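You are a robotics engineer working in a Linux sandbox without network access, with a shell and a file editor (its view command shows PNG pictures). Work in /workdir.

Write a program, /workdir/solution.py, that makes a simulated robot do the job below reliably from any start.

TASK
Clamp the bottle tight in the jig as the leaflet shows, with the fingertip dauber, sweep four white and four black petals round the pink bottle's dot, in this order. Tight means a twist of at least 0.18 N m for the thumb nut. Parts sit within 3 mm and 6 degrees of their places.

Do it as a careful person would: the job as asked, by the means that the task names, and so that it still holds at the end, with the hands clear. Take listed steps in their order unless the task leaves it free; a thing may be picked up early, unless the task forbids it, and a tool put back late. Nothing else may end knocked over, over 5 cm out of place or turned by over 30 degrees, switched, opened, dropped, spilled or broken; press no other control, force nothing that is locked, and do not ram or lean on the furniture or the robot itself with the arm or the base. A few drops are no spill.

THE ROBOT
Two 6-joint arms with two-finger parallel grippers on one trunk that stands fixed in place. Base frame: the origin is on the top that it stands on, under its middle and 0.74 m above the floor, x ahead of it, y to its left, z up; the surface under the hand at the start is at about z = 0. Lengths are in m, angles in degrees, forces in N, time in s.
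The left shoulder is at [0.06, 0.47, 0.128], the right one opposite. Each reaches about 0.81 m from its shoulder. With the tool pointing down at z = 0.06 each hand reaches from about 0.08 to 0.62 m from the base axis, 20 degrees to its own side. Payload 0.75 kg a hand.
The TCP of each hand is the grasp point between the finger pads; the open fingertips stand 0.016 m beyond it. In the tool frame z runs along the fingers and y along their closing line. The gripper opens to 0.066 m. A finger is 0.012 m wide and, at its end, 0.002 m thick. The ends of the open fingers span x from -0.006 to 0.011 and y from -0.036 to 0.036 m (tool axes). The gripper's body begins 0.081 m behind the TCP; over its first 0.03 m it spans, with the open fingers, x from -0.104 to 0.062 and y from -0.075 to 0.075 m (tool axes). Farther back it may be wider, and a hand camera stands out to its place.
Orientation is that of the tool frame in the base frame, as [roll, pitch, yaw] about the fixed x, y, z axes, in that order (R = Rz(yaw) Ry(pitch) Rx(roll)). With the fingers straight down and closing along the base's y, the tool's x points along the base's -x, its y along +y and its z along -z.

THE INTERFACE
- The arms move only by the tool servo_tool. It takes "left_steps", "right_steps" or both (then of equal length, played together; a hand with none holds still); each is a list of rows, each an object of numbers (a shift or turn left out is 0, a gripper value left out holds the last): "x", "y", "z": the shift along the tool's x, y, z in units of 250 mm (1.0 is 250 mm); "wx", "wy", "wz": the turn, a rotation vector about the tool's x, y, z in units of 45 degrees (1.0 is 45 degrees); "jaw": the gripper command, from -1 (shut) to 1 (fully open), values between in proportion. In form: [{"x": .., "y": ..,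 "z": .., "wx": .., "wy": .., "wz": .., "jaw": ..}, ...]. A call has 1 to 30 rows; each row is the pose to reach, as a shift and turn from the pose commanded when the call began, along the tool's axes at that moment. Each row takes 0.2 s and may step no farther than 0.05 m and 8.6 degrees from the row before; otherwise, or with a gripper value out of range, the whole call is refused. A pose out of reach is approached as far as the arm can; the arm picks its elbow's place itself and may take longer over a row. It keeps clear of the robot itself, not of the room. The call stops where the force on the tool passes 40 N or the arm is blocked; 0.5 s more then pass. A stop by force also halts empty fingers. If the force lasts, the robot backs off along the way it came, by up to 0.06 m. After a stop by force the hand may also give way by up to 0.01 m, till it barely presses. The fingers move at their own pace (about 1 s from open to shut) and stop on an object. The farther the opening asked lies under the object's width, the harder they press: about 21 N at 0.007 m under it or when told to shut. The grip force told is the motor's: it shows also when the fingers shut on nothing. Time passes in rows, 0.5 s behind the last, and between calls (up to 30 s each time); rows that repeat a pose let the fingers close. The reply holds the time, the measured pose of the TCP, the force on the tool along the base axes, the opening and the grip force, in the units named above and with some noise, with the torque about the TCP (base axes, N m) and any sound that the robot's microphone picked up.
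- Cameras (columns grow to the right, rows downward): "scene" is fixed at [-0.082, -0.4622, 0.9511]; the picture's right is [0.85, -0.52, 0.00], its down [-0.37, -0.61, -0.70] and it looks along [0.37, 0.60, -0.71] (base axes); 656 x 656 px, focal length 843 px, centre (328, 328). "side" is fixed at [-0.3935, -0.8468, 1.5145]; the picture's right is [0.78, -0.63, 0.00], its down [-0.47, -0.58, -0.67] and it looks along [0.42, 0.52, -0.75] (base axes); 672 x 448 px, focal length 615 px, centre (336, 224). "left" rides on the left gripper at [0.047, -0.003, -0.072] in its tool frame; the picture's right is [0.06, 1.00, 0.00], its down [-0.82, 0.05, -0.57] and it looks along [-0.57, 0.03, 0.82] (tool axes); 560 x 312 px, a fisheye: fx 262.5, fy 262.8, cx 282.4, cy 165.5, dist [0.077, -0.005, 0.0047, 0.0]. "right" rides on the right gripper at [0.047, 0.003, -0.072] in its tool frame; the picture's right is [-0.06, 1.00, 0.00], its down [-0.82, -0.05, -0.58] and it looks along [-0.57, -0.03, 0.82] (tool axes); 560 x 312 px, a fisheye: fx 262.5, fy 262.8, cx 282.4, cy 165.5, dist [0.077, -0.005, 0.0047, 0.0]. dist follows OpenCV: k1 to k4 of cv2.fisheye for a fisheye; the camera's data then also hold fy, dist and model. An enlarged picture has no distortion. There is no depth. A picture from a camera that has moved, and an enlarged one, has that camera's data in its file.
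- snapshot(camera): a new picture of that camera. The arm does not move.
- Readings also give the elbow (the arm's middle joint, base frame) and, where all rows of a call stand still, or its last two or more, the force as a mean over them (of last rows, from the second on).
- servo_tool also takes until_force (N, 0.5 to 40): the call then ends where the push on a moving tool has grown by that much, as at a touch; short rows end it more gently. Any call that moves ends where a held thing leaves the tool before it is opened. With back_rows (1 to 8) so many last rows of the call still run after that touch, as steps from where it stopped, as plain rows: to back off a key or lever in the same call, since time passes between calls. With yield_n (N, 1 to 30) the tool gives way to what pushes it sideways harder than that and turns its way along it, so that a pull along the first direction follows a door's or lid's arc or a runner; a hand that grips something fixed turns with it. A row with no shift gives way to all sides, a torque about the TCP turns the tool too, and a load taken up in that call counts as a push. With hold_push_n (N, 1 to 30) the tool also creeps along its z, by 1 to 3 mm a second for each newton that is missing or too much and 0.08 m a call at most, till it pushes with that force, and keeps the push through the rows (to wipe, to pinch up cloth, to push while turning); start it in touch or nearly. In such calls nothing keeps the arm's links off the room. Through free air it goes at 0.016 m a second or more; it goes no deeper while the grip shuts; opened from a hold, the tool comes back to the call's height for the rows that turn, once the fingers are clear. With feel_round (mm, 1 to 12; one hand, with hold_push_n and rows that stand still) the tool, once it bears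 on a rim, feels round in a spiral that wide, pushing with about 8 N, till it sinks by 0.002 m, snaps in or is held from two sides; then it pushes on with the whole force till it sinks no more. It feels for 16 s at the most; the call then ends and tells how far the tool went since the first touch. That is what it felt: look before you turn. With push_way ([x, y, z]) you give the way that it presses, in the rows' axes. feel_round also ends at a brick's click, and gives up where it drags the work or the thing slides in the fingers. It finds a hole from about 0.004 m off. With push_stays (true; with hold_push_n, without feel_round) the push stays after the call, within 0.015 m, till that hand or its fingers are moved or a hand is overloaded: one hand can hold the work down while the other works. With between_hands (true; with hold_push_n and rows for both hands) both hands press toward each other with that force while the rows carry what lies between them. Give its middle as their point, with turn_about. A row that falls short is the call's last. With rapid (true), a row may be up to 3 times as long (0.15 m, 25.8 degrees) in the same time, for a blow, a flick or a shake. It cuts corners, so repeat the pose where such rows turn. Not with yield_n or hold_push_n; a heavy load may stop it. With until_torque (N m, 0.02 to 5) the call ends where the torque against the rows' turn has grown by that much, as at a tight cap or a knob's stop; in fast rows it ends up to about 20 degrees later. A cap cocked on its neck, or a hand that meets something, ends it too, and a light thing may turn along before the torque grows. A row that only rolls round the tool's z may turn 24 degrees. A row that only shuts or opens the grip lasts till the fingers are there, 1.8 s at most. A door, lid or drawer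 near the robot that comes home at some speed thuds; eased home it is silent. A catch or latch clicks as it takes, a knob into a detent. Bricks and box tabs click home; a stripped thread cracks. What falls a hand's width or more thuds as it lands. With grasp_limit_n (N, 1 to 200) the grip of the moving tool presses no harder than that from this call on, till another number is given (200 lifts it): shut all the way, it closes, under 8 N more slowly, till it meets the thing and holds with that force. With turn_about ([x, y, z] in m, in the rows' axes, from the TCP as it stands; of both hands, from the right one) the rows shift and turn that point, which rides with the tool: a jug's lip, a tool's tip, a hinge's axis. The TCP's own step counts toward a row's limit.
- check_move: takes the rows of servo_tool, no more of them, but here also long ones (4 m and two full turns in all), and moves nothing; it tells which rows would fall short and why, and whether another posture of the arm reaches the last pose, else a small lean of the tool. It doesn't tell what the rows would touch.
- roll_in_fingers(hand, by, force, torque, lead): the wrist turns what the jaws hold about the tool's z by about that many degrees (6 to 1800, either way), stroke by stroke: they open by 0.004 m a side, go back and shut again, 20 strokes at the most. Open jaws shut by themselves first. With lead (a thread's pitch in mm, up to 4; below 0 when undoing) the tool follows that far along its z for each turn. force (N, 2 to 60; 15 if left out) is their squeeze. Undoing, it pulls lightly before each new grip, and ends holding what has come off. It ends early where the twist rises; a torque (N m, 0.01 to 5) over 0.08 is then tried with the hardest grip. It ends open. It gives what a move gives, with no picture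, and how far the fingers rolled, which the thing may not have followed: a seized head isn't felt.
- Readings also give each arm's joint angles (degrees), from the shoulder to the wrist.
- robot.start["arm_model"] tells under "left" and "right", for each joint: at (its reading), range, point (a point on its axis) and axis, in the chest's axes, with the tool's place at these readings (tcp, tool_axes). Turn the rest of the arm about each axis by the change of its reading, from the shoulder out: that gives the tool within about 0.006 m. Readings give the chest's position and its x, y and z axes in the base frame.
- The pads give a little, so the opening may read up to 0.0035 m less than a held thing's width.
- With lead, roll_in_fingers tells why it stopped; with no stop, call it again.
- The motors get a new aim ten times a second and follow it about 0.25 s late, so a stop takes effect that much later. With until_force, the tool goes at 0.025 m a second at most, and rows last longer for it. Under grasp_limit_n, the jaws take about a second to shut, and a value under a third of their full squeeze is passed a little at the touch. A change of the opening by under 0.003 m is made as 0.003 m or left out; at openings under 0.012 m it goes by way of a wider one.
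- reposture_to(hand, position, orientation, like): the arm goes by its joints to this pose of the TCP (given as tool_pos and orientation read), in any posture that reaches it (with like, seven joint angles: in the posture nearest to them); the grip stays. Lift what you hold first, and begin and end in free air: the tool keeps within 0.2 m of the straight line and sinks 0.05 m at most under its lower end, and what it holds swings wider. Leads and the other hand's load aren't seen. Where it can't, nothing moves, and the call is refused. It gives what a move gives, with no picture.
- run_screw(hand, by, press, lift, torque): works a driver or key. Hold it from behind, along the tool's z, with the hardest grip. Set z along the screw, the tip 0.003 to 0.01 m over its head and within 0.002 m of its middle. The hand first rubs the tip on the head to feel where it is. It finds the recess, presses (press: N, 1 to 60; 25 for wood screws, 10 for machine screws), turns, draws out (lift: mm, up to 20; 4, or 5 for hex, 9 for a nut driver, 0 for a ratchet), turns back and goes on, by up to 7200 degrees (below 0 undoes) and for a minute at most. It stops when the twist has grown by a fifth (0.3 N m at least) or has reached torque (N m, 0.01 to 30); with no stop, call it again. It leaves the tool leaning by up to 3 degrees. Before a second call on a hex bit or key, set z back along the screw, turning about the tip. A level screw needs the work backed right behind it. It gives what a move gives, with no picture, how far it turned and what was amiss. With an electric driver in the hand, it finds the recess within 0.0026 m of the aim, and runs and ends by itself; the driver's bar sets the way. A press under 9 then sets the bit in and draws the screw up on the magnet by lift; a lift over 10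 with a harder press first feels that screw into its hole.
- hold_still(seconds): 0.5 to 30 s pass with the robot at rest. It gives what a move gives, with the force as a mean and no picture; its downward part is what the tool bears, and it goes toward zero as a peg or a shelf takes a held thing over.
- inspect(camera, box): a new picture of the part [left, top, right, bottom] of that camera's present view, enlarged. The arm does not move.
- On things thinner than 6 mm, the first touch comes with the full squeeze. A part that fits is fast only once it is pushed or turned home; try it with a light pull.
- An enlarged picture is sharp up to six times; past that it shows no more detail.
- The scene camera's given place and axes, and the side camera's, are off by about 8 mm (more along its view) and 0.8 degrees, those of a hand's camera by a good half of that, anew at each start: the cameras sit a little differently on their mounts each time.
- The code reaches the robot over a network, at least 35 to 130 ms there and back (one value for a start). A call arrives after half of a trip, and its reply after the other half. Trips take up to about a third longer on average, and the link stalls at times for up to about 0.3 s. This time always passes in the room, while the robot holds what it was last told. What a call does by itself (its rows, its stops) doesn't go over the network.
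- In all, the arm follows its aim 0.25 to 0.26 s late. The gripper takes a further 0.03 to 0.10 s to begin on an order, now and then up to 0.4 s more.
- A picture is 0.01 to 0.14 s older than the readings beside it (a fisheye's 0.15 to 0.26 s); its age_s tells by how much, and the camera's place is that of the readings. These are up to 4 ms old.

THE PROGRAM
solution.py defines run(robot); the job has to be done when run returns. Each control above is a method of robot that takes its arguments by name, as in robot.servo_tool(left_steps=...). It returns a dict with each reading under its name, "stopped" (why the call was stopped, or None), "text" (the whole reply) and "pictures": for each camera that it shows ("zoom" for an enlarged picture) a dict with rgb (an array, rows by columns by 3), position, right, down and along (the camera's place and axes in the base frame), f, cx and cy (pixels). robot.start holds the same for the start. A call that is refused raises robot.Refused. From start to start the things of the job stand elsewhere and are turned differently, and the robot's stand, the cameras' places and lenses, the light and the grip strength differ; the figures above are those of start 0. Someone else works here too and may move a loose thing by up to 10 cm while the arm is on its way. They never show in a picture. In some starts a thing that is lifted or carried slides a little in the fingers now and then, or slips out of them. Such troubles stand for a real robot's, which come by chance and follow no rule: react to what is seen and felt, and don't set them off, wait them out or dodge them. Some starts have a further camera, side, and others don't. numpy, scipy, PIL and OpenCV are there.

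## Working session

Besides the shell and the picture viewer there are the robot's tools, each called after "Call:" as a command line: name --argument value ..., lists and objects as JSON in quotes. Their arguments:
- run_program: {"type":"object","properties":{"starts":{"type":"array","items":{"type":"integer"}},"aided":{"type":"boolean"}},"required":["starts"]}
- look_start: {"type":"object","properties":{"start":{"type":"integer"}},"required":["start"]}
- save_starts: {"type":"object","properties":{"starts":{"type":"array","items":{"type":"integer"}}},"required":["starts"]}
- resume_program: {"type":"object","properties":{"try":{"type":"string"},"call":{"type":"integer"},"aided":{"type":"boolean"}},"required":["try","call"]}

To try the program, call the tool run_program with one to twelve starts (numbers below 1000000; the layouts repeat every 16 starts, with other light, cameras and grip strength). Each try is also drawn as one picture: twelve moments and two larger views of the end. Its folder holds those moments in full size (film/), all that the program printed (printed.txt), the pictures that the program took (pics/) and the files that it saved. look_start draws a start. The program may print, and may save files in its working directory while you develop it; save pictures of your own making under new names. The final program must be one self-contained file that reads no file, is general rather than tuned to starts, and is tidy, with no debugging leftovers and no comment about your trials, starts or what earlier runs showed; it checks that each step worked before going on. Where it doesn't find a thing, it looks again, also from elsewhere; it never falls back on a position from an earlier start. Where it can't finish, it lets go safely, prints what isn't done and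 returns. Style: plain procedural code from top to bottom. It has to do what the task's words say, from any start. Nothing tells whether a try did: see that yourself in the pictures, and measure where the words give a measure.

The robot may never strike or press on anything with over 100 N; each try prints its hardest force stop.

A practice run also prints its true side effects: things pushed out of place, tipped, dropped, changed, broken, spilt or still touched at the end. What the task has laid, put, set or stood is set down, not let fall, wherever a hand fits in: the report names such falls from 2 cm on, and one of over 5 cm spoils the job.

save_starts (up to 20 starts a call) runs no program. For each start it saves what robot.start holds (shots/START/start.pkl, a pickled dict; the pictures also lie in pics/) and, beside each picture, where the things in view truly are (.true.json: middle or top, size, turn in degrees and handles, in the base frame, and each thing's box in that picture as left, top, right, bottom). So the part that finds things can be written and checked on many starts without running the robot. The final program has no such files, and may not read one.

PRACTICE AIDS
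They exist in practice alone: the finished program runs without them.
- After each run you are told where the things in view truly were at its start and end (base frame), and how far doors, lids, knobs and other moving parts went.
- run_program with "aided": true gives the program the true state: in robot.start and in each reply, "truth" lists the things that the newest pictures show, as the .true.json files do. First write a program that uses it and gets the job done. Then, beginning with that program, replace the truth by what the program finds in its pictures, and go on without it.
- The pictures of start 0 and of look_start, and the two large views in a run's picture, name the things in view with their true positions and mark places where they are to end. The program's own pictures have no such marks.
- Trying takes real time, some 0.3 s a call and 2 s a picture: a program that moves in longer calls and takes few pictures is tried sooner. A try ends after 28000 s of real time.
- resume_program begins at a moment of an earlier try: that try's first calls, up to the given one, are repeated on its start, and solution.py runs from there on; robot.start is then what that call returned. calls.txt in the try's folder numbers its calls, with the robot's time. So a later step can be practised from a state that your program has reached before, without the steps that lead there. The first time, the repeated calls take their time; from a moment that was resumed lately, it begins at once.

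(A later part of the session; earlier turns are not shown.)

```bash
cd /workdir; cat src/a_geom.py src/b_shapes.py src/c_vision.py
```

```text
from functools import cache
from heapq import heappop, heappush
from itertools import product

import cv2
import numpy as np
from scipy.optimize import least_squares
from scipy.spatial import ConvexHull
from scipy.spatial.transform import Rotation

MM = 0.001
DEG = np.pi / 180


# ---------------------------------------------------------------- poses (4 x 4 matrices)

def pose(p=(0, 0, 0), R=np.eye(3)):
    T = np.eye(4)
    T[:3, :3], T[:3, 3] = R, p
    return T


def shift(x=0.0, y=0.0, z=0.0):
    return pose((x, y, z))


def turn(axis, degrees):
    return pose(R=Rotation.from_euler(axis, degrees, degrees=True).as_matrix())


def inv(T):
    return pose(-T[:3, :3].T @ T[:3, 3], T[:3, :3].T)


def carry(T, points):
    return np.asarray(points) @ T[:3, :3].T + T[:3, 3]


def from_vector(v):
    return pose(v[:3], Rotation.from_rotvec(v[3:]).as_matrix())


def to_vector(T):
    return np.r_[T[:3, 3], Rotation.from_matrix(T[:3, :3]).as_rotvec()]


def unit(v):
    return v / np.maximum(np.linalg.norm(v, axis=-1, keepdims=True), 1e-12)


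def heading(T):
    return np.arctan2(T[1, 0], T[0, 0]) / DEG


def wrap(degrees, period=360):
    return (degrees + period / 2) % period - period / 2


def spread(mm, degrees):
    """Six standard deviations of a pose, from millimetres and degrees (one figure or three each)."""
    return np.r_[np.ones(3) * mm * MM, np.ones(3) * degrees * DEG]


# ---------------------------------------------------------------- shapes (built from millimetres)

def stroke(a, b, pitch=2.0):
    """Points along a straight edge, each with the edge's direction."""
    a, b = np.array(a, float), np.array(b, float)
    length = np.linalg.norm(b - a)
    trim = min(1.0 / length, 0.3)
    s = np.linspace(trim, 1 - trim, max(1, int(length / pitch)))[:, None]
    return np.c_[(a + s * (b - a)) * MM, np.tile((b - a) / length, (len(s), 1))]


def polygon(corners, pitch=2.0):
    return np.concatenate([stroke(a, b, pitch) for a, b in zip(corners, np.roll(corners, -1, 0))])


def rectangle(y, width, depth, z, pitch=2.0):
    return polygon([(a * width / 2, y + b * depth / 2, z) for a, b in ((1, 1), (-1, 1), (-1, -1), (1, -1))], pitch)


def ring(x, y, z, radius, count=24):
    a = np.arange(count) * 2 * np.pi / count
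    return np.c_[np.c_[x + radius * np.cos(a), y + radius * np.sin(a), z + 0 * a] * MM, -np.sin(a), np.cos(a), 0 * a]


def plate_edges(profile, thickness, smooth=()):
    """Edges of an upright plate with this (x, z) profile; smooth corners have no edge across."""
    half = thickness / 2
    faces = [polygon([(x, y, z) for x, z in profile]) for y in (half, -half)]
    return faces + [stroke((x, -half, z), (x, half, z), 1.0) for k, (x, z) in enumerate(profile) if k not in smooth]


def solid(points, grow=-0.25):
    """The points' convex hull: its face planes, moved outward by grow, and its corners."""
    hull = ConvexHull(np.array(points, float))
    planes = np.unique(np.round(hull.equations, 5), axis=0)
    return {"planes": np.c_[planes[:, :3], (planes[:, 3] - grow) * MM], "corners": hull.points[hull.vertices] * MM}


def block(xs, ys, zs, grow=-0.25):
    return solid([(x, y, z) for x in xs for y in ys for z in zs], grow)


def slab(profile, thickness):
    return solid([(x, y, z) for x, z in profile for y in (thickness / 2, -thickness / 2)])


def turned(origin, axis, profile, grow=-0.4):
    """The convex solid of a (length, radius) profile turned round an axis."""
    u = np.array([0, 1.0, 0])
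    v = np.cross(axis, u)
    return solid([np.array(origin) + s * np.array(axis) + r * (u * np.cos(a) + v * np.sin(a))
                  for s, r in profile for a in np.arange(12) * np.pi / 6], grow)


def lathe(origin, axis, profile, pitch=2.0):
    """Samples of a (length, radius) profile, from which a round part's contour is worked out."""
    lengths, radii = np.array(profile, float).T
    s = np.arange(lengths[0] + 0.5, lengths[-1], pitch)
    slope = np.interp(s + 0.5, lengths, radii) - np.interp(s - 0.5, lengths, radii)
    return np.array(origin) * MM, np.array(axis, float), s * MM, np.interp(s, lengths, radii) * MM, slope


def shape(edges, solids, lathes=(), tint=None):
    return {"edges": np.concatenate([np.zeros((0, 6))] + list(edges)), "solids": solids, "lathes": lathes, "tint": tint}


def skin(solids, pitch):
    """Points spread over the surface of solids, about pitch millimetres apart."""
    points = []
    for body in solids:
        for a, b, c in body["corners"][ConvexHull(body["corners"]).simplices]:
            count = int(max(np.linalg.norm(side) for side in (a - b, b - c, c - a)) / (pitch * MM)) + 2
            u, v = np.triu_indices(count)
            points.append(a + np.outer(u, b - a) / (count - 1) + np.outer(count - 1 - v, c - a) / (count - 1))
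    points = np.concatenate([body["corners"] for body in solids] + points)
    return points[np.unique(np.round(points / (0.8 * pitch * MM)), axis=0, return_index=True)[1]]


# ---------------------------------------------------------------- the things of the job

PLATE, SLOT_FLOOR, STUD_TOP = 18.0, 6.0, 123.0     # heights in the jig, whose y runs toward the bottle's neck
# A tint is a set of weights for the logarithms of red, green and blue, and the least sum that counts.
TEAL, RED = ((-1, 0.5, 0.5), 0.08), ((1, -1, 0), 0.42)
YELLOW, PINK = ((0.3, 0.7, -1), 0.58), ((0.3, -1, 0.7), 0.0)
STUDS = ((36, 90), (-36, 90))
SLOTS = ((-105, 81), (-15, 81), (-154, 51), (154, 51))
BOTTLE_PROFILE = ((-145, 22), (-142, 28), (-137, 31.3), (-130, 33.4), (-120, 35.1), (-100, 35.8), (-15, 35.8),
                  (-5, 35.4), (5, 33.6), (15, 30.1), (25, 26.3), (35, 23.3), (45, 21.5), (70, 19.3), (100, 16.4),
                  (117, 13.8), (145, 13.3))


def jig_shape():
    edges = [rectangle(0, 110, 350, PLATE, 4), rectangle(0, 110, 350, 0, 8)]
    edges += [rectangle(y, length, 13, PLATE) for y, length in SLOTS] + [ring(x, y, STUD_TOP, 3, 12) for x, y in STUDS]
    studs = [turned((x, y, 0), (0, 0, 1), ((PLATE, 4), (STUD_TOP - 1, 4))) for x, y in STUDS]
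    return shape(edges, [block((-55, 55), (-175, 175), (0, PLATE))] + studs,
                 [lathe((x, y, 0), (0, 0, 1), ((PLATE + 4, 4), (STUD_TOP - 2, 4))) for x, y in STUDS])


def saddle_shape():
    profile = [(-40, 0), (40, 0), (40, 45.5), (30, 45.5), (0, 15.5), (-30, 45.5), (-40, 45.5)]
    halves = [slab([(-side, 0), (40 * side, 0), (40 * side, 45.5), (30 * side, 45.5), (-side, 14.5)], 12)
              for side in (1, -1)]
    return shape(plate_edges(profile, 11.8), halves, tint=TEAL)


def stop_shape():
    arc = [(14 + 11 * np.cos(a), 67 + 11 * np.sin(a)) for a in np.linspace(0, np.pi / 2, 4)]
    profile = [(-25, 0), (25, 0)] + arc + [(-x, z) for x, z in arc[::-1]]
    corners = [lathe((x, 0, 67), (0, 1, 0), ((-5.5, 11), (5.5, 11)), 0.7) for x in (14, -14)]
    return shape(plate_edges(profile, 11.8, smooth=range(2, 10)), [slab(profile, 12)], corners, RED)


def rest_shape():
    profile = [(-48, 0), (48, 0), (48, 74), (20, 74), (20, 35.7), (-20, 35.7), (-20, 74), (-48, 74)]
    posts = [block((20 * side, 48 * side), (-10, 10), (0, 74)) for side in (1, -1)]
    return shape(plate_edges(profile, 19.8) + [ring(x, 0, 74, 4.8, 16) for x, _ in STUDS],
                 posts + [block((-22, 22), (-10, 10), (0, 35.7))])


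def bar_shape():
    profile = [(-48, 0), (48, 0), (48, 14), (-48, 14)]
    return shape(plate_edges(profile, 19.8) + [ring(x, 0, 14, 4.8, 16) for x, _ in STUDS], [slab(profile, 20)],
                 tint=YELLOW)


def nut_shape():
    return shape([ring(0, 0, 17, 13.3, 36), ring(0, 0, 17, 4.2, 16), ring(0, 0, 5.5, 13.7, 36)],
                 [turned((0, 0, 0), (0, 0, 1), ((0, 7), (5.5, 13.7), (16, 13.7), (17, 13.3)))],
                 [lathe((0, 0, 0), (0, 0, 1), ((5.5, 13.7), (16, 13.7)), 1.0)])


def bottle_shape():
    """The bottle lies with its middle at the origin and its neck toward -x."""
    pieces = [turned((0, 0, 0), (-1, 0, 0), BOTTLE_PROFILE[a:b], -0.8) for a, b in ((0, 10), (9, 12), (11, 17))]
    ends = [ring(0, 0, -s, r, 24)[:, [2, 0, 1, 5, 3, 4]] for s, r in ((-145, 22), (144, 12))]
    return shape(ends, pieces, [lathe((0, 0, 0), (-1, 0, 0), BOTTLE_PROFILE[:-1])], PINK)


def rack_shape():
    slots = ((-75, 83), (-25, 53), (25, 83), (75, 53))
    return shape([rectangle(0, 100, 200, 14, 3)] + [rectangle(y, length, 15, 14) for y, length in slots],
                 [block((-50, 50), (-100, 100), (0, 14))])


def dauber_shape():
    """The dauber stands on its tip."""
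    foam = [(6 - 6 * np.cos(a), 6 * np.sin(a)) for a in np.linspace(0.05, np.pi / 2, 8)] + [(12, 6)]
    profiles = (foam, ((12, 8), (89, 8), (92, 6)))
    return shape([ring(0, 0, 12, 8, 36)], [turned((0, 0, 0), (0, 0, 1), profile, -0.25) for profile in profiles],
                 [lathe((0, 0, 0), (0, 0, 1), profile, 1.0) for profile in profiles])


def holder_shape():
    uprights = [stroke((x, y, 0), (x, y, 34)) for x in (22.5, -22.5) for y in (22.5, -22.5)]
    return shape([rectangle(0, 45, 45, 34), rectangle(0, 45, 45, 0), ring(0, 0, 34, 9.1)] + uprights,
                 [block((-22.5, 22.5), (-22.5, 22.5), (0, 34))])

# ---------------------------------------------------------------- pictures and edge fitting

def prepare(picture):
    """A picture's lens data, with a smoothed copy in which edges count by their contrast."""
    view = dict(picture)
    view["image"] = cv2.GaussianBlur(np.log(picture["rgb"].astype(np.float32) + 20), (0, 0), 0.7)
    view["told"] = pose(picture["position"],
                        Rotation.from_matrix(np.c_[picture["right"], picture["down"], picture["along"]]).as_matrix())
    return view


def project(view, points):
    """Pixels of points given in the camera's frame."""
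    x, y, z = points[..., 0], points[..., 1], points[..., 2]
    if view.get("model") == "fisheye":
        r = np.maximum(np.hypot(x, y), 1e-9)
        angle = np.minimum(np.arctan2(r, z), 1.5)
        scale = angle * np.polyval(np.r_[view["dist"][::-1], 1], angle ** 2) / r
    else:
        scale = 1 / np.maximum(z, 1e-3)
    return np.stack([view["cx"] + view["f"] * x * scale, view["cy"] + view.get("fy", view["f"]) * y * scale], -1)


def rays(view, pixels):
    """Unit directions of pixels in the camera's frame."""
    xy = (np.asarray(pixels, float) - [view["cx"], view["cy"]]) / [view["f"], view.get("fy", view["f"])]
    if view.get("model") != "fisheye":
        return unit(np.concatenate([xy, np.ones_like(xy[..., :1])], -1))
    table = np.linspace(0, 1.5, 300)
    angle = np.interp(np.linalg.norm(xy, axis=-1, keepdims=True),
                      table * np.polyval(np.r_[view["dist"][::-1], 1], table ** 2), table)
    return np.concatenate([unit(xy) * np.sin(angle), np.cos(angle)], -1)


def on_level(view, camera, pixels, z):
    """Where the rays through these pixels meet the level plane at height z."""
    ways = rays(view, pixels) @ camera[:3, :3].T
    return camera[:3, 3] + ways * (z - camera[2, 3]) / np.minimum(ways[..., 2:], -1e-3)


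def in_frame(view, pixels, margin=3):
    rows, columns = view["rgb"].shape[:2]
    return ((pixels >= margin) & (pixels <= [columns - 1 - margin, rows - 1 - margin])).all(-1)


def sample(image, pixels):
    flat = pixels.reshape(len(pixels), -1, 2).astype(np.float32)
    values = cv2.remap(image, flat, None, cv2.INTER_LINEAR, borderMode=cv2.BORDER_REPLICATE)
    return values.reshape(pixels.shape[:-1] + image.shape[2:])


def hidden(eye, points, things):
    """Which points lie behind a solid of these things, seen from the eye."""
    covered = np.zeros(len(points), bool)
    for thing in things:
        back = inv(thing["pose"])
        start, ends = carry(back, eye), carry(back, points)
        for body in thing["shape"]["solids"]:
            planes = body["planes"]
            gap = planes[:, :3] @ start + planes[:, 3]
            rate = (ends - start) @ planes[:, :3].T
            crossing = -gap / np.where(np.abs(rate) < 1e-12, 1e-12, rate)
            enter = np.where(rate < 0, crossing, 0).max(1)
            leave = np.where(rate >= 0, crossing, 1).min(1)
            covered |= enter < leave
    return covered


def outline(thing, eye):
    """Points and directions, in the thing's frame, of its edges and of its round parts' contours."""
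    eye = carry(inv(thing["pose"]), eye)
    rows = [thing["shape"]["edges"]]
    for origin, axis, s, r, slope in thing["shape"]["lathes"]:
        along = (eye - origin) @ axis
        across = eye - origin - along * axis
        toward, aside = unit(across), np.cross(axis, unit(across))
        cosine = (r + slope * (along - s)) / max(np.linalg.norm(across), 1e-6)
        seen = np.abs(cosine) < 0.95
        for side in (1, -1):
            out = np.outer(cosine[seen], toward) + side * np.outer(np.sqrt(1 - cosine[seen] ** 2), aside)
            points = origin + np.outer(s[seen], axis) + r[seen, None] * out
            rows.append(np.c_[points, unit(np.cross(out - np.outer(slope[seen], axis), eye - points))])
    return np.concatenate(rows)


def traces(view, relative, edges):
    """Pixels and unit normals of edge points; relative is their thing's pose in the camera's frame."""
    points = carry(relative, edges[:, :3])
    pixels = project(view, points)
    along = project(view, points + 1e-4 * edges[:, 3:] @ relative[:3, :3].T) - pixels
    return pixels, unit(along[:, ::-1] * [1, -1])


def visible_edges(view, camera, thing, blockers):
    edges = outline(thing, camera[:3, 3])
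    points = carry(thing["pose"], edges[:, :3])
    sight = unit(points - camera[:3, 3])
    keep = in_frame(view, project(view, carry(inv(camera), points))) & (sight @ camera[:3, 2] > 0.3)
    keep &= np.abs((sight * (edges[:, 3:] @ thing["pose"][:3, :3].T)).sum(1)) < 0.995
    edges, points = edges[keep], points[keep]
    return edges[~hidden(camera[:3, 3], points, [thing] + [b for b in blockers if b is not thing])]


def tinted(colours, tint):
    """How surely, from 0 to 1, these logarithmic colours are of a tint."""
    return np.clip(0.5 + (colours @ np.float32(tint[0]) - tint[1]) / 0.12, 0, 1)


def nearest_steps(view, pixels, normals, reach, tint=None):
    """For each point, the distance along its normal to the likeliest colour step, and its strength.

    With a tint, steps that have it on one side are preferred.
    """
    offsets = np.arange(-reach - 1.5, reach + 1.6, 0.5)
    tangents = normals[:, ::-1] * [1, -1]
    lines = pixels[:, None] + offsets[:, None] * normals[:, None]
    profile = sum(sample(view["image"], lines + k * tangents[:, None]) for k in (-2, -1, 0, 1, 2)) / 5
    slope = np.linalg.norm(profile[:, 4:] - profile[:, :-4], axis=-1)
    middle, before, after = slope[:, 1:-1], slope[:, :-2], slope[:, 2:]
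    places = offsets[3:-3] + 0.25 * (after - before) / np.maximum(2 * middle - before - after, 1e-6)
    peaks = (middle >= before) & (middle > after)
    merit = np.where(peaks, np.sqrt(np.minimum(middle, 0.8)) * np.exp(-0.5 * (offsets[3:-3] / (0.8 * reach)) ** 2), 0)
    if tint:
        own = tinted(profile, tint)
        merit *= 0.25 + 0.75 * np.maximum(own[:, :-6], own[:, 6:])
    best = merit.argmax(1)[:, None]
    strength = np.take_along_axis(np.where(peaks, middle, 0), best, 1)[:, 0]
    return np.where(strength > 0, np.take_along_axis(places, best, 1)[:, 0], 0), strength


def edge_rates(view, relative, edges, normals):
    """How far the edge points move along their normals as their thing shifts and turns in its own frame."""
    points = carry(relative, edges[:, :3])
    base = project(view, points)
    push = np.stack([((project(view, points + 1e-5 * axis) - base) * normals).sum(1) / 1e-5
                     for axis in relative[:3, :3].T], 1)
    return np.c_[push, np.cross(edges[:, :3], push)]


def transfer(T):
    """Carries a small shift and turn from the frame at T to the frame that T is given in."""
    A = np.zeros((6, 6))
    A[:3, :3] = A[3:, 3:] = T[:3, :3]
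    A[:3, 3:] = np.cross(T[:3, 3], T[:3, :3].T).T
    return A


def fit(views, camera, things, blockers=(), doubt=None, reaches=(8, 5, 3, 2, 2)):
    """Moves the camera and the things until the things' edges lie on the pictures' colour steps.

    The views share one camera. doubt is the covariance of its pose (None: it is fixed); a thing's
    "spread" tells how far it may be from its "guess". Each thing gets a new "pose", its "match"
    (the share of its edges that were found) and their "count". Returns the camera's pose.
    """
    first, size = camera, 6 * (len(things) + 1)
    finest = min(view["f"] for view in views)
    for reach in reaches:
        found = []
        for view in views:
            span = min(reach * (view["f"] / finest if reach > 2 else 1), 30)
            for k, thing in enumerate(things):
                edges = visible_edges(view, camera, thing, list(things) + list(blockers))
                if len(edges):
                    pixels, normals = traces(view, inv(camera) @ thing["pose"], edges)
                    offsets, strength = nearest_steps(view, pixels, normals, span, thing["shape"]["tint"])
                    crowding = np.minimum(1, view["f"] / 400) if len(views) > 1 else 1
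                    found.append((view, k, edges, normals, pixels + offsets[:, None] * normals,
                                  crowding * np.clip((strength - 0.04) / 0.15, 0, 1), span))
        for _ in range(3):
            H, g = np.zeros((size, size)), np.zeros(size)
            H[:6, :6] = np.linalg.inv(np.eye(6) * 1e-14 + (0 if doubt is None else doubt))
            g[:6] = -H[:6, :6] @ to_vector(inv(first) @ camera)
            for k, thing in enumerate(things):
                own = slice(6 * k + 6, 6 * k + 12)
                H[own, own] = np.diag(1 / (thing["spread"] ** 2 + 1e-14))
                g[own] = -H[own, own] @ to_vector(inv(thing["guess"]) @ thing["pose"])
                thing["count"], thing["hits"] = 0, 0
            for view, k, edges, normals, targets, trust, span in found:
                relative = inv(camera) @ things[k]["pose"]
                miss = ((targets - project(view, carry(relative, edges[:, :3]))) * normals).sum(1)
                scale = max(0.35 * span, 0.7)
                weight = trust / (1 + (miss / scale) ** 2) ** 2 / (2 * scale) ** 2
                J = np.zeros((len(edges), size))
                J[:, 6 * k + 6:6 * k + 12] = edge_rates(view, relative, edges, normals)
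                J[:, :6] = -J[:, 6 * k + 6:6 * k + 12] @ transfer(inv(relative))
                H += J.T @ (J * weight[:, None])
                g += J.T @ (weight * miss)
                things[k]["count"] += len(edges)
                things[k]["hits"] += ((trust > 0.1) & (np.abs(miss) < 1.2 + 0.0008 * view["f"])).sum()
            step = np.linalg.solve(H, g)
            camera = camera @ from_vector(step[:6])
            for k, thing in enumerate(things):
                thing["pose"] = thing["pose"] @ from_vector(step[6 * k + 6:6 * k + 12])
    for thing in things:
        thing["match"] = thing["hits"] / max(thing["count"], 1)
    views[0]["doubt"] = np.linalg.inv(H)[:6, :6]
    return camera


def edge_maps(view, slack):
    """For eight edge directions, how strong an edge of that direction lies within slack pixels."""
    dx, dy = (cv2.Sobel(view["image"], cv2.CV_32F, *order) / 4 for order in ((1, 0), (0, 1)))
    total = np.sqrt((dx ** 2 + dy ** 2).sum(-1)) + 1e-6
    disc = cv2.getStructuringElement(cv2.MORPH_ELLIPSE, (2 * slack + 1, 2 * slack + 1))
    maps = []
    for angle in np.arange(8) * np.pi / 8:
        part = np.linalg.norm(dx * np.cos(angle) + dy * np.sin(angle), axis=-1) / total
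        strength = (np.clip((total - 0.06) / 0.25, 0, 1) * part ** 10).astype(np.float32)
        maps.append(cv2.GaussianBlur(cv2.dilate(strength, disc), (0, 0), 0.5 * slack + 0.3))
    return np.stack(maps)


def agreement(view, maps, relatives, edges):
    """Mean edge strength under a thing's edges, for many poses of it in the camera's frame."""
    points = np.einsum("kij,nj->kni", relatives[:, :3, :3], edges[:, :3]) + relatives[:, None, :3, 3]
    pixels = project(view, points)
    along = project(view, points + 1e-3 * np.einsum("kij,nj->kni", relatives[:, :3, :3], edges[:, 3:])) - pixels
    bins = np.round(np.arctan2(-along[..., 0], along[..., 1]) * 8 / np.pi).astype(int) % 8
    inside = in_frame(view, pixels, 1)
    u, v = np.round(np.where(inside[..., None], pixels, 0)).astype(int).transpose(2, 0, 1)
    return np.where(inside, maps[bins, v, u], 0.15).mean(1)


def scatter(T, covariance, count, rng):
    """Poses drawn at random round T, with this covariance in T's own frame."""
    steps = rng.multivariate_normal(np.zeros(6), covariance, count, method="eigh")
    moves = np.tile(np.eye(4), (count, 1, 1))
    moves[:, :3, :3], moves[:, :3, 3] = Rotation.from_rotvec(steps[:, 3:]).as_matrix(), steps[:, :3]
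    return T @ moves


def search(view, camera, thing, blockers, covariance, count=2500):
    """The pose of a thing that suits the picture's edges best, within a covariance round its pose."""
    edges = visible_edges(view, camera, thing, blockers)
    if len(edges) < 10:
        return thing["pose"]
    edges = edges[::1 + len(edges) // 160]
    rng = np.random.default_rng(0)
    first = inv(camera) @ thing["pose"]
    precision = np.linalg.inv(covariance + np.eye(6) * 1e-10)
    seeds = first[None]
    for slack, narrowing in ((5, 1.1), (3, 0.35), (2, 0.15), (1, 0.06)):
        tries = np.concatenate([seeds] + [scatter(T, covariance * narrowing ** 2, count // len(seeds), rng)
                                          for T in seeds])
        away = inv(first) @ tries
        away = np.c_[away[:, :3, 3], Rotation.from_matrix(away[:, :3, :3]).as_rotvec()]
        merit = agreement(view, edge_maps(view, slack), tries, edges) - 0.002 * ((away @ precision) * away).sum(1)
        seeds = tries[np.argsort(-merit)[:12]]
    return camera @ seeds[0]


def placed(shape, T, mm=0.0, degrees=0.0):
    """A thing of this shape, believed to be at T within so many millimetres and degrees."""
    return {"shape": shape, "pose": T, "guess": T, "spread": spread(np.array(mm), np.array(degrees))}
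```

```bash
cd /workdir; cat src/d_arm.py src/e_plan.py
```

```text
# ---------------------------------------------------------------- the arms

JOINTS = [0, 1, 3, 4, 5, 6]            # the third of the seven readings belongs to no joint
DOWN = pose(R=np.diag([-1.0, 1.0, -1.0]))
FULL_OPENING = 66.0
WRIST_REACH = 0.597                    # from the shoulder, with the elbow still a little bent
TIPS = shift(3.9 * MM, 0, 15.5 * MM)   # the point between the fingertips, in the tool's frame
# What is unknown about an arm: six joint offsets (degrees), the sag of shoulder, elbow and
# wrist (degrees per N m), and the place of its foot beside the jig (mm).
ERROR_SPREAD = np.r_[2.0, 2.0, 2.0, 3.0, 3.0, 3.0, 0.2, 0.4, 1.0, 1.0, 20.0, 20.0, 1.0]


class Failed(Exception):
    """A step of the job could not be done."""


def new_arm(robot, side):
    first = robot.start
    arm = {"robot": robot, "side": side, "model": first["arm_model"][side], "errors": np.zeros(len(ERROR_SPREAD)),
           "error_doubt": np.diag(ERROR_SPREAD ** 2), "sightings": [], "fix": np.zeros(6), "load": None,
           "chest": pose(first["chest position"], np.array(first["chest axes"]).T)}
    note(arm, first)
    arm["mount"] = inv(arm["read"]) @ prepare(first["pictures"][side])["told"]
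    arm["home"] = arm["angles"]
    arm["foot"] = carry(arm["chest"], arm["model"]["point"][0]) * [1, 1, 0]
    return arm


def note(arm, reply):
    side = arm["side"]
    arm["reply"] = reply
    arm["read"] = pose(reply[side + "_tool_pos"],
                       Rotation.from_euler("xyz", reply[side + "_orientation"], degrees=True).as_matrix())
    arm["angles"] = np.array(reply[side + "_joint angles"])[JOINTS]
    arm["opening"] = reply[side + "_opening"] / MM
    arm["force"] = np.array(reply.get(side + "_mean force", reply[side + "_force"]))
    return reply


def forward(arm, angles):
    """Tool poses, joint axes and points on them, for rows of six joint angles."""
    model, angles = arm["model"], np.atleast_2d(angles)
    T = np.tile(arm["chest"], (len(angles), 1, 1))
    axes, points = [], []
    for column, k in enumerate(JOINTS):
        axis, point = unit(np.array(model["axis"][k])), np.array(model["point"][k])
        axes.append(T[:, :3, :3] @ axis)
        points.append(T[:, :3, :3] @ point + T[:, :3, 3])
        step = np.tile(np.eye(4), (len(angles), 1, 1))
        step[:, :3, :3] = Rotation.from_rotvec(np.outer(angles[:, column] - model["at"][k], axis) * DEG).as_matrix()
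        step[:, :3, 3] = point - step[:, :3, :3] @ point
        T = T @ step
    tool = pose(model["tcp"], Rotation.from_matrix(np.array(model["tool_axes"]).T).as_matrix())
    return T @ tool, np.stack(axes, 1), np.stack(points, 1)


def warp(arm, angles, errors):
    """Transforms from the tool's pose as read to its true pose, for rows of joint angles."""
    tools, axes, points = forward(arm, angles)
    hand = tools[:, :3, :3] @ [-0.015, 0, -0.11] + tools[:, :3, 3]
    masses = ((0.8, (points[:, 1] + points[:, 2]) / 2, 1), (0.9, (points[:, 2] + points[:, 4]) / 2, 2), (0.75, hand, 4))
    bent = np.atleast_2d(angles) + errors[:6]
    for joint, sag in zip((1, 2, 3, 4), errors[6:10]):
        for mass, middle, last in masses:
            if joint <= last:
                bent[:, joint] += sag * (np.cross(middle - points[:, joint], [0, 0, -9.8 * mass]) * axes[:, joint]).sum(1)
    return pose(errors[10:] * MM) @ forward(arm, bent)[0] @ np.linalg.inv(tools)


def true_pose(arm, angles):
    return warp(arm, angles, arm["errors"])[0] @ forward(arm, angles)[0][0]


def hand_pose(arm):
    """Where the tool truly is: the reading, corrected by the calibration and by the last look."""
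    T = warp(arm, arm["angles"], arm["errors"])[0] @ arm["read"]
    return pose(T[:3, 3] + arm["fix"][:3], Rotation.from_rotvec(arm["fix"][3:]).as_matrix() @ T[:3, :3])


def correct(arm, true):
    """Takes over a true pose of the tool that was seen in a picture."""
    T = warp(arm, arm["angles"], arm["errors"])[0] @ arm["read"]
    arm["fix"] = np.r_[true[:3, 3] - T[:3, 3], to_vector(true @ inv(T))[3:]]


def pose_doubt(arm):
    """Covariance of the tool's true pose, in its own frame."""
    base = warp(arm, arm["angles"], arm["errors"])[0] @ arm["read"]
    rates = np.stack([to_vector(inv(base) @ warp(arm, arm["angles"], arm["errors"] + 0.01 * step)[0] @ arm["read"])
                      for step in np.eye(len(ERROR_SPREAD))], 1) / 0.01
    return rates @ arm["error_doubt"] @ rates.T + np.diag(spread(1.0, 0.3) ** 2)


def calibrate(arm):
    """Fits the arm's errors to all the tool poses that were seen against the jig."""
    angles, reads, trues, weights = (np.array(column) for column in zip(*arm["sightings"]))

    def misses(errors):
        gaps = np.linalg.inv(trues) @ warp(arm, angles, errors) @ reads
        gaps = np.c_[gaps[:, :3, 3], Rotation.from_matrix(gaps[:, :3, :3]).as_rotvec()]
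        return np.r_[np.einsum("kij,kj->ki", weights, gaps).ravel(), errors / ERROR_SPREAD]

    result = least_squares(misses, arm["errors"], loss="soft_l1", f_scale=2.0)
    arm["errors"], arm["error_doubt"] = result.x, np.linalg.inv(result.jac.T @ result.jac)


def joint_rates(arm, angles):
    """How the tool shifts and turns, in the base's axes, for each degree of each joint."""
    tools, axes, points = forward(arm, angles)
    return np.r_[np.cross(axes[0], tools[0, :3, 3] - points[0]).T, axes[0].T] * DEG


def in_range(arm, angles):
    """Which rows of joint angles are well within the joints' ranges and the arm's reach."""
    low, high = np.array(arm["model"]["range"])[JOINTS].T
    points = forward(arm, angles)[2]
    inside = ((angles > low + 3) & (angles < high - 3)).all(-1)
    return inside & (np.linalg.norm(points[:, 4] - points[:, 1], axis=1) < WRIST_REACH)


def angles_for(arm, target):
    """Joint angles that put the tool at a true pose with the elbow up, or None if it is out of reach."""
    bearing = np.arctan2(*(target[:3, 3] - 0.19 * target[:3, 2] - arm["foot"])[1::-1]) / DEG
    angles = np.array([arm["model"]["axis"][0][2] * bearing, 10.0, 100.0, 0.0, 70.0, 0.0])
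    tools, axes, _ = forward(arm, angles)
    angles[5] = wrap(heading(inv(tools[0]) @ target) * np.sign(axes[0, 5] @ tools[0, :3, 2]))
    for _ in range(20):
        tool = true_pose(arm, angles)
        gap = np.r_[target[:3, 3] - tool[:3, 3], to_vector(target @ inv(tool))[3:]]
        if np.abs(gap).max() < 1e-4:
            angles[5] = wrap(angles[5])
            return angles if in_range(arm, angles)[0] else None
        rates = joint_rates(arm, angles)
        step = np.linalg.solve(rates.T @ rates + 1e-9 * np.eye(6), rates.T @ gap)
        angles = angles + step * min(1, 25 / np.abs(step).max())
    return None


def row(step, jaw=None):
    values = dict(zip(("x", "y", "z", "wx", "wy", "wz"), map(float, np.r_[step[:3] / 0.25, step[3:] / DEG / 45])))
    return values if jaw is None else {**values, "jaw": jaw}


def play(arm, rows, **options):
    """Plays rows. Unless options ask for a stop, a stop means that the hand has met or lost something."""
    reply = note(arm, arm["robot"].servo_tool(**{arm["side"] + "_steps": rows}, **options))
    if reply["stopped"] and not options:
        raise Failed("the %s arm %s" % (arm["side"], reply["stopped"].split(";")[0]))
    return reply


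def follow(arm, path, rest=1, **options):
    """Plays tool poses, given relative to the present one, in as few calls as they need."""
    path, origin = list(path) + [path[-1]] * rest, np.eye(4)
    for first in range(0, len(path), 30):
        reply = play(arm, [row(to_vector(inv(origin) @ T)) for T in path[first:first + 30]], **options)
        origin = path[first:first + 30][-1]
        if reply["stopped"]:
            break
    return reply


def eased(step, pace=20.0, spin=6.0):
    """Shares of a step, row by row, that start and end gently: pace mm and spin degrees a row at most."""
    count = int(np.ceil(1.3 * max(np.linalg.norm(step[:3]) / MM / pace, np.linalg.norm(step[3:]) / DEG / spin, 0.1)))
    s = np.arange(1, count + 1) / count
    return s - 0.3 * np.sin(2 * np.pi * s) / (2 * np.pi)


def glide(arm, target, pace=20.0, rest=1, **options):
    """A straight move to a true pose near by."""
    step = to_vector(inv(hand_pose(arm)) @ target)
    return follow(arm, [from_vector(step * s) for s in eased(step, pace)], rest, **options)


def settle(arm, target, mm=(1.0, 1.0, 2.0), degrees=0.7, tries=12, point=np.eye(4)):
    """Nudges a point that rides with the tool to a true pose; the joints stick, so it takes many small steps."""
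    for count in range(tries + 1):
        now = hand_pose(arm) @ point
        gap = np.r_[target[:3, 3] - now[:3, 3], to_vector(target @ inv(now))[3:]]
        if (np.abs(to_vector(inv(target) @ now)) <= spread(np.array(mm), np.array(degrees))).all():
            return True
        if count < tries:
            gap *= np.r_[0.55, 0.55, 0.8, 0.5, 0.5, 0.5] if count else 0.8
            aim = pose(now[:3, 3] + gap[:3], Rotation.from_rotvec(gap[3:]).as_matrix() @ now[:3, :3])
            glide(arm, aim @ inv(point), rest=0)
    return False


def set_opening(arm, millimetres, rows=1, **options):
    jaw = float(np.clip(2 * millimetres / FULL_OPENING - 1, -1, 1))
    return play(arm, [{"jaw": jaw}] * rows, **options)


# ---------------------------------------------------------------- keeping clear

ROOMY = 0.02      # the distance from everything that long moves keep


def finger_solids(opening, grow):
    sections = (((8.9, -1), (0, 2), 15.5), ((20, -21), (5, 26), -39), ((26, -28), (6, 34), -52), ((20, -28), (8, 34), -80))
    return [solid([(x, side * (opening / 2 + y), z) for xs, ys, z in piece for x in xs for y in ys], grow)
            for side in (1, -1) for piece in (sections[:2], sections[1:])]


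@cache
def hand_skin(opening):
    """Points on the fingers, the rail, the camera, the mount opposite it and the wrist, in the tool's frame."""
    body = (((-28, 26), (-75, 75), (-115, -81)), ((35, 62), (-12, 12), (-88, -64)),
            ((-104, -55), (-23, 23), (-140, -98)), ((-32, 32), (-35, 35), (-230, -115)))
    return np.concatenate([skin(finger_solids(opening, 0), 6), skin([block(*ranges) for ranges in body], 13)])


def distance_to(things, clouds):
    """For each cloud of points, its least distance from the things' solids; below zero where it reaches into one."""
    least = np.full(len(clouds), ROOMY + 0.025)
    points, owners = clouds.reshape(-1, 3), np.repeat(np.arange(len(clouds)), clouds.shape[1])
    low, high = points.min(0), points.max(0)
    for thing in things:
        for body in thing["shape"]["solids"]:
            corners = carry(thing["pose"], body["corners"])
            start, end = corners.min(0) - least.max(), corners.max(0) + least.max()
            if (start < high).all() and (end > low).all():
                near = ((points > start) & (points < end)).all(1)
                gaps = carry(inv(thing["pose"]), points[near]) @ body["planes"][:, :3].T + body["planes"][:, 3]
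                np.minimum.at(least, owners[near], gaps.max(1))
    return least


def obstacles(arm, room, *spared):
    """All that the arm must keep off: the fixtures, and the parts but for the held and spared ones."""
    return room["fixtures"] + [part for part in room["parts"] if not any(part is other for other in (arm["load"], *spared))]


def off_foot(points):
    """How far points, given from the arm's foot, are from the space that the robot keeps free round that foot."""
    radius, height = np.hypot(points[..., 0], points[..., 1]), points[..., 2]
    return np.minimum(np.maximum(radius - 0.106, height - 0.076), np.maximum(radius - 0.068, height - 0.17)).min(-1)


def clearance(arm, room, angles, things, opening, cargo=None):
    """For rows of joint angles, how far the hand, points that it carries and the arm's links are from everything."""
    tools, axes, points = forward(arm, angles)
    true = warp(arm, angles, arm["errors"]) @ tools
    own = hand_skin(round(opening))
    hand = (own if cargo is None else np.concatenate([own, cargo])) @ true[:, :3, :3].transpose(0, 2, 1) + true[:, None, :3, 3]
    own = own @ tools[:, :3, :3].transpose(0, 2, 1) + tools[:, None, :3, 3]
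    shoulder, elbow, wrist = points[:, 1], points[:, 2], points[:, 4]
    knee = shoulder + Rotation.from_rotvec(-11.3 * DEG * axes[:, 1]).apply(elbow - shoulder)
    links = np.concatenate([np.linspace(shoulder, knee, 16, axis=1), np.linspace(elbow, wrist, 12, axis=1)], 1)
    upper_arm = np.linalg.norm(own[:, ::5, None] - links[:, None, :12:2], axis=-1).min((1, 2)) - 0.05
    foot_error = arm["errors"][10:] * MM
    return np.min([distance_to(things + room["walls"], hand), distance_to(room["walls"], links + foot_error) - 0.022,
                   hand[..., 2].min(1) + 0.007, upper_arm, off_foot(own - arm["foot"]),
                   off_foot(hand - arm["foot"] - foot_error) + 0.008], 0)


def cargo_of(arm):
    return carry(arm["grip"], arm["load"]["kind"]["skin"]) if arm["load"] else None


def swing(arm, goal, pace=28.0):
    """A move in which all joints turn evenly to the goal's angles."""
    fine = forward(arm, np.linspace(arm["angles"], goal, 21))[0]
    length, twist = (20 * max(np.linalg.norm(to_vector(inv(a) @ b)[part]) for a, b in zip(fine, fine[1:]))
                     for part in (slice(3), slice(3, 6)))
    shares = eased(np.r_[length, 0, 0, twist, 0, 0], pace if length > 0.08 else pace / 3, 8.0)
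    arm["fix"] = np.zeros(6)
    follow(arm, inv(fine[0]) @ forward(arm, arm["angles"] + np.outer(shares, goal - arm["angles"]))[0])


def stations(a, b):
    """Joint angles at short intervals on an even move."""
    return np.linspace(a, b, int(np.abs(b - a)[:5].max() / 1.5 + abs(b - a)[5] / 8) + 3)


def way_out(arm, start, hub, measure):
    """Joint angles on the roomiest short way from start to the hub, found step by step on a lattice."""
    moves = np.array([move for move in product((-1, 0, 1), (-1, 0, 1), (0, 1)) if any(move)])
    least = min(measure(start)[0] - 0.0015, 0.003)
    hub = np.r_[hub[:5], start[5]]
    queue, visited = [(0.0, 0.0, (0, 0, 0), [tuple(start)])], set()
    while queue and len(visited) < 500:
        _, cost, cell, way = heappop(queue)
        if cell not in visited:
            visited.add(cell)
            here = np.array(way[-1])
            if measure(here)[0] > ROOMY and measure(stations(here, hub)).min() > ROOMY:
                return np.array(way + [hub])
            steps = np.linalg.solve(joint_rates(arm, here), np.c_[moves * 0.012, 0 * moves].T).T * [1, 1, 1, 1, 1, 0]
            gaps = np.minimum(measure(here + steps / 2), measure(here + steps))
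            costs = cost + np.linalg.norm(moves, axis=1) * (1 + 4 * (1 - gaps / ROOMY).clip(0) ** 2)
            remaining = np.linalg.norm(forward(arm, here + steps)[0][:, :3, 3] - forward(arm, hub)[0][0, :3, 3], axis=1)
            for k in np.flatnonzero((gaps > least) & in_range(arm, here + steps)):
                heappush(queue, (costs[k] + 2 * remaining[k] / 0.012, costs[k], tuple(cell + moves[k]),
                                 way + [tuple(here + steps[k])]))
    raise Failed("the %s arm finds no clear way" % arm["side"])


def find_way(arm, room, goal):
    """Joint angles to pass on a clear way to the goal: by a hub in free air, with all short cuts that are as safe."""
    things, cargo = obstacles(arm, room), cargo_of(arm)

    def measure(angles):
        return clearance(arm, room, angles, things, arm["opening"], cargo)

    if measure(stations(arm["angles"], goal)).min() > ROOMY:
        return [goal]
    inward = unit(room["jig"]["pose"][:3, 3] - arm["foot"])
    hub = angles_for(arm, pose(arm["foot"] + 0.33 * inward + [0, 0, 0.25]) @ DOWN)
    way = np.concatenate([way_out(arm, arm["angles"], hub, measure), way_out(arm, goal, hub, measure)[::-1]])
    gaps, passed = measure(way).clip(None, ROOMY), [0]
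    while passed[-1] < len(way) - 1:
        for k in range(len(way) - 1, passed[-1], -1):
            cut = stations(way[passed[-1]], way[k])
            nearest = np.linalg.norm(cut[:, None, :3] - way[passed[-1]:k + 1, :3], axis=-1).argmin(1)
            if k == passed[-1] + 1 or (measure(cut) > gaps[passed[-1] + nearest] - 0.002).all():
                passed.append(k)
                break
    debug("way with", len(passed) - 2, "vias; gaps", gaps[passed] / MM)
    return way[passed[1:]]


def travel(arm, room, target, pace=28.0):
    """Goes to a true pose on a clear way."""
    goal = angles_for(arm, target)
    if goal is None:
        raise Failed("a pose is out of the %s arm's reach" % arm["side"])
    for angles in find_way(arm, room, goal):
        swing(arm, angles, pace)


def go_home(arm, room):
    for angles in find_way(arm, room, arm["home"]):
        swing(arm, angles)
```

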